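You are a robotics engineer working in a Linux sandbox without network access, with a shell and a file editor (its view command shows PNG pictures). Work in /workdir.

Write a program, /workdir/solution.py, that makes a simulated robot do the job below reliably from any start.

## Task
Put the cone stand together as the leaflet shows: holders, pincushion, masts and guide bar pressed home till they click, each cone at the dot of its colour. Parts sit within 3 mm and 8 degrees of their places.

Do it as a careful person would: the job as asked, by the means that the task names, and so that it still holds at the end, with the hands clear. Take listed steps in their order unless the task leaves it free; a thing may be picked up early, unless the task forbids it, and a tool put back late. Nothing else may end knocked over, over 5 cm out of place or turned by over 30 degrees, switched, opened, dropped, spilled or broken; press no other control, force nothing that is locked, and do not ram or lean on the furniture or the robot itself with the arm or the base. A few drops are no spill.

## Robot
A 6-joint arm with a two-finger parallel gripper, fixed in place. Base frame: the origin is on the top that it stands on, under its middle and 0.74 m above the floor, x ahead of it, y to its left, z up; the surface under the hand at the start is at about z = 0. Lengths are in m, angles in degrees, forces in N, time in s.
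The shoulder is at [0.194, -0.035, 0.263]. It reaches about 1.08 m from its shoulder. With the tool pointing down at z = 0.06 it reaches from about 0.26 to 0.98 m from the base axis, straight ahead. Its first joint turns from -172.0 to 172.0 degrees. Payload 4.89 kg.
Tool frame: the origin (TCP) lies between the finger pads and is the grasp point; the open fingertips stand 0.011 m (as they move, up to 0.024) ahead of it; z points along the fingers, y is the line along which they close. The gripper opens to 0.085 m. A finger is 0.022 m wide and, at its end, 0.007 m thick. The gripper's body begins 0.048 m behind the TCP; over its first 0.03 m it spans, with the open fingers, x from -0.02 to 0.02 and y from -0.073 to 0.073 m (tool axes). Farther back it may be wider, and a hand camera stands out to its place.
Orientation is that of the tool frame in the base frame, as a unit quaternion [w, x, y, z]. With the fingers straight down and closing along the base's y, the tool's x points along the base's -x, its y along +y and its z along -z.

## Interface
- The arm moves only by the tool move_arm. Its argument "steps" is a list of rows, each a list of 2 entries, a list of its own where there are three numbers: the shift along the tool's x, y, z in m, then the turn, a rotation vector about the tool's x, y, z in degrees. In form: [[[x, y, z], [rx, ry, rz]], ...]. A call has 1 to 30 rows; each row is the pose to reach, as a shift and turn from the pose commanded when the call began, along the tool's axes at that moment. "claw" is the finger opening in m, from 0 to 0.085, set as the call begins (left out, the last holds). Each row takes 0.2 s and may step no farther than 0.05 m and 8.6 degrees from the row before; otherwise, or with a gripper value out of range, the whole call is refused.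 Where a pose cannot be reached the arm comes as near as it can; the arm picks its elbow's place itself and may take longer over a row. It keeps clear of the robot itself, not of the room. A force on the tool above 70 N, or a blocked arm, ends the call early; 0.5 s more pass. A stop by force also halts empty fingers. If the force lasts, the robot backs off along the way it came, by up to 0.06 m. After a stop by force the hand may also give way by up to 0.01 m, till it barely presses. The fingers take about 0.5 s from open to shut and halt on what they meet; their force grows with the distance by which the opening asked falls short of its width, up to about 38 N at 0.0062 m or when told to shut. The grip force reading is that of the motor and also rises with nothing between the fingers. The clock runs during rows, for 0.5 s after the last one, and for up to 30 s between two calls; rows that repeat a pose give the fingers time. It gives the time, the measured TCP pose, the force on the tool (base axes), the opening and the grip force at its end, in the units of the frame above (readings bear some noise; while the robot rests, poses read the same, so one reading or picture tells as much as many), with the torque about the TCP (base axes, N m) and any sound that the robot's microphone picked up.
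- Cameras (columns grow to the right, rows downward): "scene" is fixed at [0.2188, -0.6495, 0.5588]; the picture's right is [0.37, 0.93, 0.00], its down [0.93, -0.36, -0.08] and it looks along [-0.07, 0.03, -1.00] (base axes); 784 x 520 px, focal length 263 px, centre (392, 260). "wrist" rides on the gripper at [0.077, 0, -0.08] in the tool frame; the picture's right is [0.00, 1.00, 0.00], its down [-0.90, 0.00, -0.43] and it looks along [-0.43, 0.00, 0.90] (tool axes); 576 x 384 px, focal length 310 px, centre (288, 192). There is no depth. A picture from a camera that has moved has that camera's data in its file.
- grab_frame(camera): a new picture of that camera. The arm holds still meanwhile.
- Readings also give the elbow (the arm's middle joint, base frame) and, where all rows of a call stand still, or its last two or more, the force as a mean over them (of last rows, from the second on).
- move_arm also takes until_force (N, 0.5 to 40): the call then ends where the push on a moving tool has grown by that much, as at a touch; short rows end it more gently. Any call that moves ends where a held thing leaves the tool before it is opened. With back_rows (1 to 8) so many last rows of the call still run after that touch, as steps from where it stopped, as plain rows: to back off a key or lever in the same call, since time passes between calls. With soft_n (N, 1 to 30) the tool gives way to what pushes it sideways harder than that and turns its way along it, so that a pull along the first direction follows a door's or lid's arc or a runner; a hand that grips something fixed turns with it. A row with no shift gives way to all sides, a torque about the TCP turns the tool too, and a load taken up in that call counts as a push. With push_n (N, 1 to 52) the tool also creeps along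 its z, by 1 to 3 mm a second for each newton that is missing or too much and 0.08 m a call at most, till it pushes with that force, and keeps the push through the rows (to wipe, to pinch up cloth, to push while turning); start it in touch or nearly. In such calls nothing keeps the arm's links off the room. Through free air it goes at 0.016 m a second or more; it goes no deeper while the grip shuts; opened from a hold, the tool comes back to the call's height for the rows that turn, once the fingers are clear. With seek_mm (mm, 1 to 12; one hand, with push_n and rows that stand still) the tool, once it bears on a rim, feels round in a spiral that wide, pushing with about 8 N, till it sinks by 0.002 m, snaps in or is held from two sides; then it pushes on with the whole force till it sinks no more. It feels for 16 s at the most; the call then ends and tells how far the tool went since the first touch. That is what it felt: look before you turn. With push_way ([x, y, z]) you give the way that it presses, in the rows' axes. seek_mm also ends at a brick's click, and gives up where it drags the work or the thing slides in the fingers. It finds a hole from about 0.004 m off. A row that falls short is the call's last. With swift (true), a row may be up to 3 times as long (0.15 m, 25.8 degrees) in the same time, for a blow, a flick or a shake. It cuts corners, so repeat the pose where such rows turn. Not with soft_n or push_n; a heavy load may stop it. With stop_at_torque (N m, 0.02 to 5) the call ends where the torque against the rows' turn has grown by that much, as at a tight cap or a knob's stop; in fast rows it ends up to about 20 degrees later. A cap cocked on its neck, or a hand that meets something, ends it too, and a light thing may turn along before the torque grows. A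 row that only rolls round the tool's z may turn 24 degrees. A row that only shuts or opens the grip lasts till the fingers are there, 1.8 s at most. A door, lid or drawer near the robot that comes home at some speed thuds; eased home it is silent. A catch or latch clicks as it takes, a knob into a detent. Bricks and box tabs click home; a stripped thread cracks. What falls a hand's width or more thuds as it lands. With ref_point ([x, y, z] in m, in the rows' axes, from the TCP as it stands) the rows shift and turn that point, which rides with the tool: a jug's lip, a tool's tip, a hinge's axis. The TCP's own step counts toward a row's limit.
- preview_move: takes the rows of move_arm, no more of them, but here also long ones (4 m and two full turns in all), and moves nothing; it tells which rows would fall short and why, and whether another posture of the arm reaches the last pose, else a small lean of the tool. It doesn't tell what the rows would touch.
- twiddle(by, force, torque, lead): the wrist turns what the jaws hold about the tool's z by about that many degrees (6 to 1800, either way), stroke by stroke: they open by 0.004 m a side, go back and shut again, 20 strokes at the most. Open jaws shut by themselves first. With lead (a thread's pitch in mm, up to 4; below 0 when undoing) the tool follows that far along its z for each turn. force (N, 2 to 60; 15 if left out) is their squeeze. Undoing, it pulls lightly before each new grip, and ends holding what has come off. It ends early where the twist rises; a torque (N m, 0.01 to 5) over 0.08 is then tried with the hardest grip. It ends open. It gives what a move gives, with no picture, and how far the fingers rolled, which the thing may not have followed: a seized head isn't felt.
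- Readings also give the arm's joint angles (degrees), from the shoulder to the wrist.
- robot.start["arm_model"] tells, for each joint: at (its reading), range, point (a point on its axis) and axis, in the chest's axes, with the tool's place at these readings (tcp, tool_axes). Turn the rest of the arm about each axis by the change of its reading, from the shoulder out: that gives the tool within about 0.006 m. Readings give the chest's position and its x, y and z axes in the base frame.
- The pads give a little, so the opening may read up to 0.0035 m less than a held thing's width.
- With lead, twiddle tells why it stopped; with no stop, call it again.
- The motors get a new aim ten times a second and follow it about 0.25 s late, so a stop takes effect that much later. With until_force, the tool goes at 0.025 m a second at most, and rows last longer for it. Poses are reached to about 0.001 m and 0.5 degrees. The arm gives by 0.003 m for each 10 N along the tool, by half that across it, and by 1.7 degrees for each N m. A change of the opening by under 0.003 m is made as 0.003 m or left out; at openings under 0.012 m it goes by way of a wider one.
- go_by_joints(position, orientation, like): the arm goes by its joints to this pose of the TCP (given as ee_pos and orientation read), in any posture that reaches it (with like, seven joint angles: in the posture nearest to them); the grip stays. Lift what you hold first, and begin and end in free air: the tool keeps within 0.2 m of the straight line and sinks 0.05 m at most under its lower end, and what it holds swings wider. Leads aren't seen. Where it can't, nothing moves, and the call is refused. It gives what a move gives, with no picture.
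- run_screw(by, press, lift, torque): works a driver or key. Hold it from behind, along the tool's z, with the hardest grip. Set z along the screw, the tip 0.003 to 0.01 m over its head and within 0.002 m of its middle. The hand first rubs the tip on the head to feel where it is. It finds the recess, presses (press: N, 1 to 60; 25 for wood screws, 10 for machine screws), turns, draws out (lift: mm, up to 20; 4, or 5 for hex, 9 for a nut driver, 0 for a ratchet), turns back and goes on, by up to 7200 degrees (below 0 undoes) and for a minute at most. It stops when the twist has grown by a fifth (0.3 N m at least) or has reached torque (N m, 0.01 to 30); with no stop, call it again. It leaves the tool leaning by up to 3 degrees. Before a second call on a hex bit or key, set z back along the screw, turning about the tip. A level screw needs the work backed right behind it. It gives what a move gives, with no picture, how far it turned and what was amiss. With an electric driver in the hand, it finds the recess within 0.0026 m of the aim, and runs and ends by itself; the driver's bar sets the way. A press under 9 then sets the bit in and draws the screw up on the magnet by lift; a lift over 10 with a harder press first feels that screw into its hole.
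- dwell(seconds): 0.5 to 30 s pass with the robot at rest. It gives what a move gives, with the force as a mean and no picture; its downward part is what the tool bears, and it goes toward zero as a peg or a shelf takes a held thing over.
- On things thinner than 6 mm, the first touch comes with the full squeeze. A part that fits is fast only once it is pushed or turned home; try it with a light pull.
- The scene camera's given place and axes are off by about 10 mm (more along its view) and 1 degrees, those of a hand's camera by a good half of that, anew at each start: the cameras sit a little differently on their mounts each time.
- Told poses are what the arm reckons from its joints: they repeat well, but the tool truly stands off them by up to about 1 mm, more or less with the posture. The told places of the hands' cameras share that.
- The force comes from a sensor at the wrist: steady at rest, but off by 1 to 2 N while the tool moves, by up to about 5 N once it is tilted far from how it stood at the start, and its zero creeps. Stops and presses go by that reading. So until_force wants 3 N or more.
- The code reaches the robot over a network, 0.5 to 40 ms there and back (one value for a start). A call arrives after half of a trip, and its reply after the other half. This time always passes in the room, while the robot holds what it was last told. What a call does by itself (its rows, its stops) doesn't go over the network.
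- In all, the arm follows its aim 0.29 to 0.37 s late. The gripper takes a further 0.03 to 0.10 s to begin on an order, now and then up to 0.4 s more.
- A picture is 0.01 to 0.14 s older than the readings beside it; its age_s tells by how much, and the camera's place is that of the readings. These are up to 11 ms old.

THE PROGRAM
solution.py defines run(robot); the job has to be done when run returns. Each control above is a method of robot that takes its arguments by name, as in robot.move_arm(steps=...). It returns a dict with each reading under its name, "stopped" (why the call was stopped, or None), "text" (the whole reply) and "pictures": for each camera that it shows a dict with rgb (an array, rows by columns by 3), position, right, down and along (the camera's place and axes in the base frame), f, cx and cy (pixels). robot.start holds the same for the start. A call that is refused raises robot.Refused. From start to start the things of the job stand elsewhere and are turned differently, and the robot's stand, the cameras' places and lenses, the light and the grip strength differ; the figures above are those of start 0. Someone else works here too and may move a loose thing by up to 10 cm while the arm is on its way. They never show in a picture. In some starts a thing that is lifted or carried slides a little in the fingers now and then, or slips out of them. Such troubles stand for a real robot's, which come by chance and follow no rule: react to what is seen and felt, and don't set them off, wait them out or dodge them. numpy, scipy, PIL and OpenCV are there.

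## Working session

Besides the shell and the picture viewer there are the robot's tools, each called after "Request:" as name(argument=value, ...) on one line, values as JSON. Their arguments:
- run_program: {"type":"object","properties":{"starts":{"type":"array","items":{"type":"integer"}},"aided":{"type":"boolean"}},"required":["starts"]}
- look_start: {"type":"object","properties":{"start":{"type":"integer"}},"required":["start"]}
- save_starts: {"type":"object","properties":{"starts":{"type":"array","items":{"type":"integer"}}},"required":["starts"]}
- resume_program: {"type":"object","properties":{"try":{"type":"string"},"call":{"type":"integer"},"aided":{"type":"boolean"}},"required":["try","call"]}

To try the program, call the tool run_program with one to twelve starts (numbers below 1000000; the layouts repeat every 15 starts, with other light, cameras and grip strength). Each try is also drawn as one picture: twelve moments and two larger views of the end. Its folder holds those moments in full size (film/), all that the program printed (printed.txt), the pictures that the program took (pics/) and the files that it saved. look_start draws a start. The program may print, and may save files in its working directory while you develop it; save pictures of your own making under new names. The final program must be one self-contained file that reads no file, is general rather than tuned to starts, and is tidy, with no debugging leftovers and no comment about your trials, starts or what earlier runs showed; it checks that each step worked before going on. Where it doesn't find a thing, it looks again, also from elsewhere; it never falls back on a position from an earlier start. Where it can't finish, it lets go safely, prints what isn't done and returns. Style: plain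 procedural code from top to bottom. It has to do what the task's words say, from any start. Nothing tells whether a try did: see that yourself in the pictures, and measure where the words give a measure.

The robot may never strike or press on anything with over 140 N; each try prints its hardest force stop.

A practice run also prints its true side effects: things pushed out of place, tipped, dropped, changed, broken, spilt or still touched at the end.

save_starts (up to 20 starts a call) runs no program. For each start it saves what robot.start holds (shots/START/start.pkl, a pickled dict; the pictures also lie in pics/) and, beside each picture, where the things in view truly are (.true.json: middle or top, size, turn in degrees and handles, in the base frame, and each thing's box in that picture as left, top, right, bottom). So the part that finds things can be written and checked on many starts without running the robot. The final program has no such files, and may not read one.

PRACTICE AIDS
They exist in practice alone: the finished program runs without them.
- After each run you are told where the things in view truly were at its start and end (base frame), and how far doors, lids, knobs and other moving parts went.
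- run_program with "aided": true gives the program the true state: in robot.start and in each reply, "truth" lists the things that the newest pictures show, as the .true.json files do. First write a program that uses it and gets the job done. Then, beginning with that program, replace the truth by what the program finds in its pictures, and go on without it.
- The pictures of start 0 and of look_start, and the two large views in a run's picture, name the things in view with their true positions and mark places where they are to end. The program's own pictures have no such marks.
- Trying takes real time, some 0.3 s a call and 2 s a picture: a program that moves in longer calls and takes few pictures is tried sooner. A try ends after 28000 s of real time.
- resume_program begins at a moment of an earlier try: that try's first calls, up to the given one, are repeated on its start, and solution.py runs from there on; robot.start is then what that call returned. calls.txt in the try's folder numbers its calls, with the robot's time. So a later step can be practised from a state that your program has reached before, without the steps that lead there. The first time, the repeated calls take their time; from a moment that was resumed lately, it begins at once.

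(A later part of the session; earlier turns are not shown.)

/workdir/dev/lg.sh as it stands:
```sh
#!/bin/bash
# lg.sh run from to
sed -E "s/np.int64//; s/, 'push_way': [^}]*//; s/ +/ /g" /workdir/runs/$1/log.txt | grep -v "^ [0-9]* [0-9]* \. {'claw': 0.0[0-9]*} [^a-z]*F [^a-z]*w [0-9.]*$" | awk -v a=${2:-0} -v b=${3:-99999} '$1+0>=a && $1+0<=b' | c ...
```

```bash
cd /workdir/dev; ./lg.sh 014_start0 0 999 170 | grep -v "push_n': \(10\|17\|31\|38\)} [^s]*$"; ls ../runs/014_start0/pics ../runs/014_start0/film
```

```text
 1 961 . {'push_n': 24} [ 0.3528 -0.4433 0.2518] F [-0.3 1.3 -2.1] w 0.0 stopped in row 2: the force on the tool passed its limit at 322 N (the readings are from after th
 1 961 repro off [ 4.2 -14.5 16.8] stopped in row 2: the force on the tool passed its limit at 322 N (the readings are from after the stop); the commanded pose is now the
 4 964 . {'claw': 0} [ 0.3486 -0.4289 0.2552] F [-0.1 1.3 -1.4] w 0.0
 6 966 . {'until_force': 4} [ 0.3487 -0.4283 0.2329] F [ 0.1 1.1 -0.7] w 0.0
 6 966 ==== yaw 0 opening 0 0 0
 7 968 STOP off [ 0.4 0.5 -13.2] 
 10 971 . {'claw': 0} [ 0.3486 -0.4287 0.2546] F [-0.6 1.4 -1.6] w 0.0
 12 973 . {'until_force': 4} [ 0.3497 -0.4281 0.2324] F [ 0. 0.9 -1. ] w 0.0
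 12 973 ==== yaw 0 opening 0 0.0004 0.0005
 13 975 STOP off [ 0.9 0.4 -14.3] 
 16 978 . {'claw': 0} [ 0.3485 -0.4291 0.2552] F [-0.4 1.1 -1.8] w 0.0
 18 980 . {'until_force': 4} [ 0.3486 -0.429 0.2331] F [-0.8 1.2 -0.6] w 0.0
 18 980 ==== yaw 0 opening 0 -0.001 0
 19 982 STOP off [ 0.8 -0.8 -13.7] 
 22 988 . {'claw': 0} [ 0.3482 -0.4289 0.2549] F [ 0.2 1.1 -2.2] w 0.0
 24 991 . {'until_force': 4} [ 0.3488 -0.4287 0.2328] F [-0.6 0.8 -1.8] w 0.0
 24 991 ==== yaw 90 opening 0 0 0
 25 992 STOP off [ 0.2 -0.2 -14. ] 
 28 995 . {'claw': 0} [ 0.3484 -0.4278 0.2553] F [ 0.1 1.5 -1.5] w 0.0
 30 998 . {'until_force': 4} [ 0.349 -0.4276 0.2333] F [-1. 1.3 -1.3] w 0.0
 30 998 ==== yaw 90 opening 0 0.001 0.0005
 31 999 STOP off [ 0.6 0.9 -13.7] 
 34 1004 . {'claw': 0} [ 0.3488 -0.4288 0.2545] F [ 0.1 1.1 -1.3] w 0.0
 36 1007 . {'until_force': 4} [ 0.3482 -0.428 0.2332] F [-0.7 1.4 -0.7] w 0.0
 36 1007 ==== yaw 35 opening 0 0 0
 37 1008 STOP off [ -0.2 0.5 -13.8] 
 40 1011 . {'claw': 0} [ 0.3485 -0.4284 0.2553] F [-1. 0.8 -2. ] w 0.0
 42 1014 . {'until_force': 4} [ 0.3475 -0.4284 0.2329] F [-1.1 0.2 -0.6] w 0.0
 42 1014 ==== yaw 35 opening 0 0.0007 0
 43 1015 STOP off [ -1. 0.4 -12.8] 
 48 1023 . {'until_force': 4} [ 0.3491 -0.429 0.2325] F [-0.7 1.4 -0.9] w 0.0039
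 48 1023 ==== yaw 0 opening 0.004 0 0
 49 1024 STOP off [ 0.9 0.4 -14.3] 
 54 1030 . {'until_force': 4} [ 0.349 -0.427 0.2327] F [-0.4 1.3 -1.1] w 0.0039
 54 1030 ==== yaw 0 opening 0.004 0.001 0.0005
 55 1031 STOP off [ -0.3 1.8 -14.1] 
 60 1040 . {'until_force': 4} [ 0.348 -0.4283 0.233 ] F [-0.6 1.2 -1.2] w 0.0081
 60 1040 ==== yaw 90 opening 0.008 0 0
 61 1041 STOP off [ -0.4 0.5 -14. ] 
 66 1047 . {'until_force': 4} [ 0.3495 -0.4278 0.233 ] F [-0.1 1.5 -1.1] w 0.0081
 66 1047 ==== yaw 90 opening 0.008 0.0005 0.001
 67 1048 STOP off [ 0.9 0.5 -13. ] 
 70 1055 . {'claw': 0} [ 0.348 -0.4284 0.2552] F [-0.1 1.1 -1.4] w 0.0
 72 1057 . {'until_force': 4} [ 0.3481 -0.429 0.2338] F [-0.6 1.9 -1.2] w 0.0
 72 1057 ==== yaw 0 opening 0 0.0004 -0.0005
 73 1059 STOP off [ -0.5 -0.1 -13.4] 
 76 1062 . {'claw': 0} [ 0.3482 -0.4282 0.2551] F [-0.4 0.6 -1.8] w 0.0
 78 1064 . {'until_force': 4} [ 0.3484 -0.428 0.2328] F [ 0.3 1.8 -0.3] w 0.0
 78 1064 ==== yaw 0 opening 0 0.001 0.0002
 79 1066 STOP off [ -0.3 0.6 -13.6] 
../runs/014_start0/film:
00_0s.png
01_47s.png
02_76s.png
03_121s.png
04_197s.png
05_250s.png
06_347s.png
07_432s.png
08_596s.png
09_823s.png
10_914s.png
11_1066s.png

../runs/014_start0/pics:
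509_wrist.json
509_wrist.png
```

```bash
cd /workdir/dev; ls; cat build.sh; wc -l m*.py; cat m1_geom.py m2_shapes.py m3_arm.py
```

```text
ba.py
build.sh
crops.py
dbg.py
e1.py
e2.py
e3.py
e4.py
e5.py
e6.py
label.py
ld.py
lg.sh
lib0.py
m1_geom.py
m2_shapes.py
m3_arm.py
m4_vision.py
m5_look.py
m6_plan.py
m7_handle.py
m8_job.py
meas.py
mont.py
old_m2.py
old_m3.py
p1.py
p2.py
p3.py
q1.py
q2.py
sc.py
sc2.py
sfm.py
t0.py
t1.py
t2.py
t3.py
t4.py
t5.py
t6.py
vt.py
vz.py
x1.py
#!/bin/bash
cd /workdir/dev
cat m[1-8]_*.py > /workdir/final.py
if [ "$1" = final ]; then cp /workdir/final.py /workdir/solution.py; else cat /workdir/final.py dbg.py $1 > /workdir/solution.py; fi
python3 -m py_compile /workdir/solution.py && wc -l /workdir/solution.py
   85 m1_geom.py
  135 m2_shapes.py
  249 m3_arm.py
  344 m4_vision.py
  232 m5_look.py
  119 m6_plan.py
  171 m7_handle.py
  107 m8_job.py
   30 meas.py
    9 mont.py
 1481 total
"""Put the cone stand together: holders, pincushion, cones, masts and guide bar."""
import functools
import itertools
import re

import cv2
import numpy as np
from scipy.spatial import ConvexHull
from scipy.spatial.transform import Rotation

UP = np.array([0., 0., 1.])
DOWN = np.diag([-1., 1., -1.])      # tool axes with the fingers straight down
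S = {}                              # what is known of the robot and of the table


class Trouble(Exception):
    """A step did not work out; the caller may look again and try anew."""


# ---------------------------------------------------------------- small geometry

def unit(v):
    v = np.asarray(v, float)
    return v / np.maximum(np.linalg.norm(v, axis=-1, keepdims=True), 1e-12)


def turn(axis, degrees):
    """Rotation matrices about the x, y or z axis, for one angle or an array of them."""
    a = np.radians(np.asarray(degrees, float))
    i, j, k = {'x': (0, 1, 2), 'y': (1, 2, 0), 'z': (2, 0, 1)}[axis]
    R = np.zeros(a.shape + (3, 3))
    R[..., i, i] = 1
    R[..., j, j] = R[..., k, k] = np.cos(a)
    R[..., k, j] = np.sin(a)
    R[..., j, k] = -np.sin(a)
    return R


def from_rotvec(v):
    return cv2.Rodrigues(np.asarray(v, float))[0]


def to_rotvec(R):
    return Rotation.from_matrix(R).as_rotvec()


def swing(a, b):
    """The shortest rotation that takes direction a to direction b."""
    axis = np.cross(a, b)
    if np.linalg.norm(axis) < 1e-9:
        axis = np.cross(a, [0.6, 0.8, 0.01]) * 1e-12
    return from_rotvec(axis / np.linalg.norm(axis) * np.arctan2(np.linalg.norm(axis), np.dot(a, b)))


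def angle(a, b):
    return np.degrees(np.arccos(np.clip(np.dot(unit(a), unit(b)), -1, 1)))


def heading(v):
    return np.degrees(np.arctan2(v[1], v[0]))


def pose(p, R=np.eye(3)):
    """4 x 4 poses from places and rotation matrices (single ones or stacks)."""
    p, R = np.asarray(p, float), np.asarray(R, float)
    T = np.zeros(np.broadcast_shapes(p.shape[:-1], R.shape[:-2]) + (4, 4))
    T[..., :3, :3], T[..., :3, 3], T[..., 3, 3] = R, p, 1
    return T


def inverse(T):
    return np.linalg.inv(T)


def apply(T, points):
    return np.asarray(points, float) @ T[:3, :3].T + T[:3, 3]


def shifted(T, offset):
    return pose(T[..., :3, 3] + offset, T[..., :3, :3])


def nudged(T, change):
    """T after a shift and a turn (six numbers) along its own axes."""
    return T @ pose(change[:3], from_rotvec(change[3:]))


# ---------------------------------------------------------------- the things' shapes
# A shape is a list of convex solids in the thing's own frame, whose origin is the middle of the face that it seats on:
# ('box', middle, size, colour) or ('round', (x, y), [(radius, height), ...], colour). Flat ones are marks and holes.

PLATE_TOP, PIN_TOP = 0.022, 0.084
PIN_X, PIN_Y, DOT_Y = (-0.1035, -0.0345, 0.0345, 0.1035), -0.022, -0.06
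SLOT_SEAT, ROUND_SEAT = (0, 0.048, 0.038), (0.1, 0.044, 0.032)
CONE_COLOURS = ('red', 'yellow', 'green', 'blue')
TENON = ('box', (0, 0, -0.0065), (0.011, 0.005, 0.013), None)
SHAPES = {
    'holder': [('round', (0, 0), [(0.0171, 0), (0.0116, 0.044)], 'grey'),
               ('round', (0, 0), [(0.0025, 0.044)], 'dark')],
    'cone': [('round', (0, 0), [(0.026, 0.007), (0.0175, 0.0885)], 'thread'),
             ('round', (0, 0), [(0.0217, 0), (0.021, 0.007)], 'pale'),
             ('round', (0, 0), [(0.0124, 0.0885), (0.0114, 0.098)], 'pale'),
             ('round', (0, 0), [(0.0088, 0.098)], 'dark')],
    'pincushion': [('round', (0, 0), [(0.0176, 0.012), (0.0185, 0.016), (0.0174, 0.021), (0.0145, 0.026), (0.008, 0.0298), (0.002, 0.031)], 'pink'),
                   ('round', (0, 0), [(0.019, 0), (0.019, 0.012)], 'brown'),
                   ('round', (0, 0), [(0.0047, -0.01), (0.0057, -0.008), (0.0057, 0)], 'brown')],
    'lower mast': [('box', (0, 0, 0.0425), (0.024, 0.018, 0.085), 'dark green'), TENON,
                   ('box', (0, 0, 0.085), (0.012, 0.0063, 0), 'dark')],
    'upper mast': [('box', (0, 0, 0.035), (0.021, 0.015, 0.07), 'pale'), TENON,
                   ('box', (0, 0, 0.07), (0.012, 0.0063, 0), 'dark')],
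    'guide bar': [('box', (0, 0, 0.011), (0.027, 0.0175, 0.022), 'black'), TENON,
                  ('box', (0, 0, 0.0148), (0.2, 0.014, 0.0055), 'black')]
    + [('round', (x, 0), [(0.0046, 0.0185)], 'bright') for x in (-0.09, -0.035, 0.035, 0.09)],
    'base': [('box', (0, 0, 0.013), (0.29, 0.145, 0.018), 'white'),
             ('box', (0, 0.048, 0.03), (0.028, 0.022, 0.016), None),
             ('round', ROUND_SEAT[:2], [(0.0155, PLATE_TOP), (0.0155, ROUND_SEAT[2])], None)]
    + [('round', (x, PIN_Y), [(0.002, PLATE_TOP), (0.002, PIN_TOP)], None) for x in PIN_X]
    + [('round', (x, DOT_Y), [(0.006, PLATE_TOP)], 'dark') for x in PIN_X]
    + [('box', SLOT_SEAT, (0.012, 0.0063, 0), 'dark'), ('round', ROUND_SEAT[:2], [(0.0064, ROUND_SEAT[2])], 'dark')],
    'cone board': [('box', (0, 0, 0.0045), (0.21, 0.27, 0.009), 'wood')],
    'mast board': [('box', (0, 0, 0.0095), (0.21, 0.27, 0.019), 'wood')],
    'leaflet': [('box', (0, 0, 0), (0.42, 0.297, 0.002), 'pale')],
    'robot stand': [('box', (0.015, -0.04, 0.085), (0.275, 0.345, 0.032), None),
                    ('round', (0, 0), [(0.11, 0), (0.11, 0.08)], None),
                    ('round', (0.06, 0), [(0.07, 0.1), (0.07, 0.33)], None),
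                    ('round', (-0.085, -0.17), [(0.035, 0.1), (0.035, 1.0)], None)],
}
MARKS = ('dark', 'bright')
PARTS = ('holder', 'pincushion', 'cone', 'lower mast', 'upper mast', 'guide bar')
# How each shape may rest, as (tilt about its x axis, tilt about its y axis).
RESTS = {'holder': [(0, 0), (0, 84), (0, 98), (0, 112), (0, 180)], 'cone': [(0, 0), (0, 96)],
         'pincushion': [(0, 0), (0, 37), (0, 90), (0, 120), (0, 155)],
         'lower mast': [(0, 0), (90, 0), (0, 90)], 'upper mast': [(0, 0), (90, 0), (0, 90)],
         'guide bar': [(0, 0), (45, 0), (90, 0), (180, 0)],
         'base': [(0, 0)], 'cone board': [(0, 0)], 'mast board': [(0, 0)], 'leaflet': [(63, 0)]}
# The tilts at which a part may be let go on the bare mat; a holder that leans a little rights itself.
STEADY = {'holder': [(0, 0), (0, 14), (0, 98)], 'cone': [(0, 0), (0, 96)], 'pincushion': [(0, 37), (0, 120)],
          'lower mast': [(90, 0)], 'upper mast': [(90, 0)], 'guide bar': [(90, 0), (180, 0)]}


def corners(solid):
    """Points whose convex hull is the solid."""
    form, at, size, _ = solid
    if form == 'box':
        return np.array(list(itertools.product((-0.5, 0.5), repeat=3))) * size + at
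    around = turn('z', np.arange(0, 360, 10))[:, :, 0]
    return np.vstack([around * radius + [at[0], at[1], height] for radius, height in size])


@functools.cache
def hulls(shape):
    """Each solid's corners, bounding planes (none for a mark) and colour."""
    return [(corners(solid), None if solid[3] in MARKS else np.unique(ConvexHull(corners(solid)).equations.round(7), axis=0), solid[3])
            for solid in SHAPES[shape]]


@functools.cache
def bounds(shape):
    """All corners of a shape, their middle and the radius of the ball that holds them."""
    points = np.vstack([hull[0] for hull in hulls(shape)])
    centre = (points.min(0) + points.max(0)) / 2
    return points, centre, np.linalg.norm(points - centre, axis=1).max()


def middle(thing):
    return apply(thing['T'], bounds(thing['shape'])[1])


def is_round(shape):
    return SHAPES[shape][0][0] == 'round'


def resting(shape, R):
    """The pose in which the shape, turned by R, touches the table with its middle over the origin."""
    points, centre, _ = bounds(shape)
    return pose([*-(R @ centre)[:2], -(points @ R[2]).min()], R)


def solid_distance(solid, local):
    form, at, size, _ = solid
    if form == 'box':
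        over = np.abs(local - at) - np.array(size) / 2
    else:
        radius, height = np.array(size).T
        side = np.hypot(local[..., 0] - at[0], local[..., 1] - at[1]) - np.interp(local[..., 2], height, radius)
        over = np.stack([side, np.maximum(height[0] - local[..., 2], local[..., 2] - height[-1])], -1)
    return np.linalg.norm(np.maximum(over, 0), axis=-1) + np.minimum(over.max(-1), 0)


def distance_to(thing, points):
    """Distance from points to a thing; below zero inside it."""
    local = (points - thing['T'][:3, 3]) @ thing['T'][:3, :3]
    return np.min([solid_distance(solid, local) for solid in SHAPES[thing['shape']] if solid[3] not in MARKS], 0)


@functools.cache
def skin(shape, spacing=0.012):
    """Points spread over a shape's surface."""
    points = []
    for form, at, size, _ in SHAPES[shape]:
        if form == 'box':
            axes = [np.linspace(-0.5, 0.5, int(s / spacing) + 2) for s in size]
            grid = np.stack(np.meshgrid(*axes), -1).reshape(-1, 3)
            points.append(grid[np.abs(grid).max(1) > 0.499] * size + at)
        else:
            radius, height = np.array(size).T
            around = turn('z', np.arange(0, 360, 30))[:, :, 0]
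            for h in np.linspace(height[0], height[-1], int(np.ptp(height) / spacing) + 2):
                points.append(around * np.interp(h, height, radius) + [at[0], at[1], h])
    return np.vstack(points)


def others(*skip):
    """The things whose places are known, but for these."""
    return [thing for thing in S['things'] if thing['T'] is not None and not any(thing is one for one in skip)]


def inside_table(points):
    """How far points lie inside the table's edge."""
    return -(points[..., :2] @ S['table'][:, :2].T + S['table'][:, 2]).max(-1)


# ---------------------------------------------------------------- the arm and the room it needs

SHOULDER = np.array([0.06, 0, 0.263])
UPPER_ARM, FOREARM, SIDE_STEP, WRIST_LINK, HAND_LENGTH = 0.425, 0.392, 0.134, 0.1, 0.242
JOINT_RANGE = np.array([[-165, 165], [-90, 108], [12, 157], [-60, 268], [14, 166], [-170, 170]])
OPEN, EMPTY = 0.085, 0.0015     # finger openings
OVERHANG = 0.065                # how far the hand freely reaches past the table's edge; what stands beyond is unknown


def joints(T):
    """Joint angles for tool poses, in the posture that the arm starts in; NaN where out of reach."""
    w = T[..., :3, 3] - HAND_LENGTH * T[..., :3, 2] - SHOULDER
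    with np.errstate(invalid='ignore'):
        out = np.sqrt(w[..., 0] ** 2 + w[..., 1] ** 2 - SIDE_STEP ** 2)
        pan = np.arctan2(w[..., 1], w[..., 0]) - np.arctan2(SIDE_STEP, out)
        M = turn('z', -np.degrees(pan)) @ T[..., :3, :3] @ DOWN
        pitch = np.arctan2(M[..., 0, 2], M[..., 2, 2])
        x, z = out - WRIST_LINK * np.cos(pitch), w[..., 2] + WRIST_LINK * np.sin(pitch)
        elbow = np.arccos((x * x + z * z - UPPER_ARM ** 2 - FOREARM ** 2) / (2 * UPPER_ARM * FOREARM))
        lift = np.arctan2(x, z) - np.arctan2(FOREARM * np.sin(elbow), UPPER_ARM + FOREARM * np.cos(elbow))
        return np.degrees(np.stack([pan, lift, elbow, lift + elbow - pitch, np.arccos(np.clip(-M[..., 1, 2], -1, 1)),
                                    -np.arctan2(M[..., 1, 0], M[..., 1, 1])], -1))


def tool_axes(q):
    pitch = q[..., 1] + q[..., 2] - q[..., 3]
    return turn('z', q[..., 0]) @ turn('y', pitch) @ turn('x', 90 - q[..., 4]) @ turn('z', -q[..., 5]) @ DOWN


def in_reach(T, spare=0):
    q = joints(T)
    return ((q > JOINT_RANGE[:, 0] + spare) & (q < JOINT_RANGE[:, 1] - spare * np.array([1, 1, 0.1, 1, 1, 1]))).all(-1)


def effort(T):
    """How far the joints have to turn to get to these poses, in full turns."""
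    return np.nan_to_num(np.abs(joints(T) - joints(S['at'])).sum(-1) / 360, nan=1)


def fingertip(opening):
    """How far the fingertips stand ahead of the TCP at this opening."""
    return np.sqrt(0.0571 ** 2 - (opening / 2 - 0.005) ** 2) - 0.0327


def hand_balls(opening):
    """Balls (x, y, z, radius) in the tool frame that fill the fingers, the gripper, its camera and the wrist."""
    tip, y = fingertip(opening), opening / 2
    half = [(x, y + 0.0035, tip - 0.0035 - back, 0.0035) for x in (-0.0075, 0, 0.0075) for back in np.linspace(0, 0.03, 6)]
    half += [(x, y + out, tip, 0) for x in (-0.011, 0.011) for out in (0, 0.007)]
    half += [(x, y + 0.004 + r, tip - back, r) for x in (-0.005, 0.005) for back, r in ((0.014, 0.005), (0.024, 0.007), (0.036, 0.009))]
    crank = 0.68 - 9.4 * opening
    joint, knuckle = np.array([y + 0.024, tip - 0.05]), [0.0306 + 0.0317 * np.cos(crank), 0.0317 * np.sin(crank) - 0.0835]
    half += [(x, *(joint + (knuckle - joint) * share), 0.01) for x in (-0.004, 0.004) for share in np.linspace(0, 1, 5)]
    half += [(x, y + 0.008, tip - 0.047, 0.008) for x in (-0.012, 0.012)] + [(0, side, -0.068, 0.021) for side in (0.01, 0.03)]
    balls = half + [(x, -y, z, r) for x, y, z, r in half]
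    balls += [(0, 0, z, 0.042) for z in (-0.112, -0.14, -0.17, -0.2, -0.23, -0.26)]
    lens = S['mount'][:3, 3]
    balls += [(lens[0] + 0.006, 0, lens[2] - 0.015, 0.027), (0.055, 0, -0.11, 0.015), (-0.04, 0, -0.108, 0.029)]
    return np.array(balls)


def placed_points(T, points):
    return points @ T[:, :3, :3].transpose(0, 2, 1) + T[:, None, :3, 3]


def distance_to_rod(points, start, end):
    along = (end - start)[..., None, :]
    offset = points - start[..., None, :]
    share = ((offset * along).sum(-1) / (along ** 2).sum(-1)).clip(0, 1)
    return np.linalg.norm(offset - share[..., None] * along, axis=-1)


def clearance(T, opening, skip=(), load=None):
    """The least gap that hand, arm and a load (points in the tool frame) keep at each pose; -1 where the arm cannot go.

    The fingers' gaps to the table and the boards count double, since those are well known."""
    T = T.reshape(-1, 4, 4)
    result = np.full(len(T), -1.)
    good = in_reach(T)
    T = T[good]
    q = joints(T)
    plane = turn('z', q[:, 0])
    side, upper = plane[:, :, 1], (plane @ turn('y', q[:, 1]))[:, :, 2]
    link = (plane @ turn('y', q[:, 1] + q[:, 2] - q[:, 3]))[:, :, 0]

    balls = hand_balls(opening) if load is None else np.vstack([hand_balls(opening), np.c_[load, np.zeros(len(load))]])
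    hand, radii = placed_points(T, balls[:, :3]), balls[:, 3]
    root = SHOULDER + 0.138 * side
    own_gap = np.min([(distance_to_rod(hand, start, end) - radii).min(1) - thickness for start, end, thickness in (
        (root - 0.1 * side, root + 0.02 * side, 0.097), (root, root + 0.4 * upper, 0.078), (SHOULDER - 0.1 * UP, SHOULDER + 0.02 * UP, 0.088))], 0)
    gap = (inside_table(hand) + OVERHANG - radii).min(1)
    gap = np.maximum(gap, 0.01 + 0.12 * gap)        # where nothing else will do, it goes a little farther

    second = T[:, :3, 3] - HAND_LENGTH * T[:, :3, 2] - WRIST_LINK * link
    first, elbow = second - 0.127 * side, SHOULDER + UPPER_ARM * upper + 0.007 * side
    arm = [second + link * s for s in (-0.02, 0.02, 0.06)] + [first + side * s for s in (-0.02, 0.02, 0.06, 0.095)]
    arm += [first + (elbow - first) * s for s in np.linspace(0.1, 1, 10)] + [root + upper * s for s in np.linspace(0.15, 0.42, 6)]
    middles, radii = np.concatenate([hand, np.stack(arm, 1)], 1), np.r_[radii, np.full(len(arm), 0.049)]
    double = np.broadcast_to(1 + (radii < 0.012), middles.shape[:2])
    gaps = double * (middles[..., 2] - radii)
    for thing in others(*skip):
        near = np.linalg.norm(middles - middle(thing), axis=-1) - radii < bounds(thing['shape'])[2] + 0.05
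        weight = double[near] if 'board' in thing['shape'] else 1
        gaps[near] = np.minimum(gaps[near], weight * (distance_to(thing, middles[near]) - np.broadcast_to(radii, near.shape)[near]))
    result[good] = np.where(own_gap > 0, np.minimum(gap, gaps.min(1)), -1)
    return result


# ---------------------------------------------------------------- moving

def note(reply):
    """Keep a reply's readings, and the sounds of parts that snap home or pop out."""
    w, x, y, z = reply['orientation']
    S['at'] = pose(reply['ee_pos'], Rotation.from_quat([x, y, z, w]).as_matrix())
    S['width'] = reply['grip_width']
    heard = ' '.join(re.findall('heard: (.*)', reply.get('text', '')))
    S['sounds'] += re.findall('snap|pop', heard.replace('click', 'snap'))
    return reply


def send(way, **options):
    """Go through these poses, a row for each. Gives why the robot stopped early, if it did."""
    rows = [[T[:3, 3].tolist(), np.degrees(to_rotvec(T[:3, :3])).tolist()] for T in inverse(S['at']) @ np.array(way)]
    try:
        reply = note(S['robot'].move_arm(steps=rows, **options))
    except S['robot'].Refused as refusal:
        raise Trouble(f'a move was refused: {refusal}')
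    if S['held'] and S['width'] < EMPTY:
        raise Trouble(f"the {S['held']['name']} slipped out of the fingers")
    return reply['stopped'] or ('out of reach' if 'out of reach' in reply['text'] else None)


def stay(rows=3, **options):
    return send([S['at']] * rows, **options)


def line(start, end, shares):
    """Poses at these shares of the way from start to end: the TCP goes straight and the wrist's joints turn evenly."""
    q0, q1 = joints(start), joints(end)
    shares = np.asarray(shares)[:, None]
    turning = to_rotvec(start[:3, :3].T @ end[:3, :3])
    if np.isfinite([q0, q1]).all() and (np.linalg.norm(turning) > 0.2 or abs(q1[5] - q0[5]) > 90):
        axes = tool_axes(q0 + (q1 - q0) * shares)
    else:
        axes = start[:3, :3] @ Rotation.from_rotvec(turning * shares).as_matrix()
    return pose(start[:3, 3] + (end[:3, 3] - start[:3, 3]) * shares, axes)


def full_rows(start, end):
    """How many rows at full speed the way from start to end takes."""
    axes = line(start, end, np.linspace(0, 1, 21))[:, :3, :3]
    fastest = np.degrees(np.linalg.norm(to_rotvec(axes[:-1].transpose(0, 2, 1) @ axes[1:]), axis=1)).max()
    return max(np.linalg.norm(end[:3, 3] - start[:3, 3]) / 0.04, fastest * 20 / 8)


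def glide(*corners):
    """Go from corner to corner, starting and stopping softly at each."""
    calls, start = [[]], S['at']
    for corner in corners:
        pieces = int(full_rows(start, corner) / 18) + 1
        for end in line(start, corner, np.arange(1, pieces + 1) / pieces):
            span = full_rows(start, end)
            rows = min(int(max(1.57 * span, 4.6 * np.sqrt(span))) + 1, 30)
            if len(calls[-1]) + rows > 30:
                calls.append([])
            calls[-1] += list(line(start, end, (1 - np.cos(np.pi * np.arange(1, rows + 1) / rows)) / 2))
            start = end
    for way in calls:
        why = send(way)
        if why:
            raise Trouble(f'the arm was stopped: {why}')


def feel(end, force, slack, step=0.005):
    """Go slowly and straight toward a pose, till a touch. Tells whether the tool got within the slack of it.

    The force reading wavers while the tool moves, so a touch that comes too early is tried again a little harder."""
    for harder in (0, 2):
        rows = int(np.linalg.norm(end[:3, 3] - S['at'][:3, 3]) / step) + 1
        send(line(S['at'], end, np.linspace(0, 1, min(rows, 30) + 1)[1:]), until_force=force + harder)
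        if np.linalg.norm(end[:3, 3] - S['at'][:3, 3]) < slack:
            return True
    return False


def backed(T, distance):
    """Tool poses drawn back along the fingers."""
    return shifted(T, -distance * T[..., :3, 2])


def load_points():
    held = S['held']
    return apply(held['grip'], skin(held['shape'])) if held else None


def routes(start, end):
    """Ways from start to end as lists of corners, the shortest first."""
    yield [end]
    mid = (start[:3, 3] + end[:3, 3]) / 2 - SHOULDER
    outward = unit(mid * [1, 1, 0])
    # close to the robot's stand, the way begins or ends with a step away from it
    steps = [[T] + [shifted(T, 0.06 * turn('z', a)[:, 0]) for a in (0, -90, 90) if np.linalg.norm(T[:2, 3]) < 0.35] for T in (start, end)]
    for first, last in itertools.product(*steps):
        for height in (0.16, 0.2, 0.25, 0.31, 0.38):
            a, b = (shifted(T, UP * max(height - T[2, 3], 0)) for T in (first, last))
            ways = [[a, b]]
            for reach in (0.55, 0.42, 0.68):
                via = pose(SHOULDER * [1, 1, 0] + outward * reach + UP * height, line(start, end, [0.5])[0, :3, :3])
                # near the robot or the edge of its reach there is no room to turn: get away first, and turn in the open
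                turned = [pose(via[:3, 3], T[:3, :3]) for T in (start, end)]
                ways += [[via], [a, via, b], [a, via], [via, b], [a, *turned, b], turned, [backed(first, 0.06), *turned, backed(last, 0.06)]]
            yield from ([first, *way, last, end] for way in ways)


def free_way(end):
    """The corners of a way to a pose through free air, above anything loose that may stand there; None if there is none."""
    start, skip, load = S['at'], [S['held']], load_points()
    ends = clearance(np.array([start, end]), S['width'], skip, load)
    lowest = np.array([[0, 0, 0.025]]) if load is None else load
    for margin, floor in ((0.025, 0.125), (0.012, 0.115), (0.005, 0)):
        for corners in routes(start, end):
            legs = [(a, b) for a, b in zip([start] + corners, corners) if not np.allclose(a, b)] or [(start, end)]
            if not in_reach(np.array(corners)).all():
                continue
            fine = np.concatenate([line(a, b, np.linspace(0, 1, int(2.5 * full_rows(a, b)) + 2)[1:]) for a, b in legs])
            away = [np.linalg.norm(fine[:, :3, 3] - T[:3, 3], axis=1) for T in (start, end)]
            aside = np.min([np.linalg.norm(fine[:, :2, 3] - T[:2, 3], axis=1) for T in (start, end)], 0)
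            if (placed_points(fine, lowest)[..., 2].min(1) < floor)[aside > 0.05].any():
                continue
            gaps = clearance(fine, S['width'], skip, load)
            needed = np.minimum(margin, np.minimum(max(ends[0], -0.1) - 0.002 + away[0] / 6, ends[1] - 0.002 + away[1] / 6))
            if ((gaps >= needed) | (gaps == -1) & (ends[0] == -1) & (away[0] < 0.03)).all():
                return [b for _, b in legs]
    return None


def visit(end):
    """Go to a pose if there is a free way to it."""
    way = free_way(end)
    if way:
        glide(*way)
    return bool(way)


def travel(end):
    if not visit(end):
        raise Trouble('there is no free way')
```

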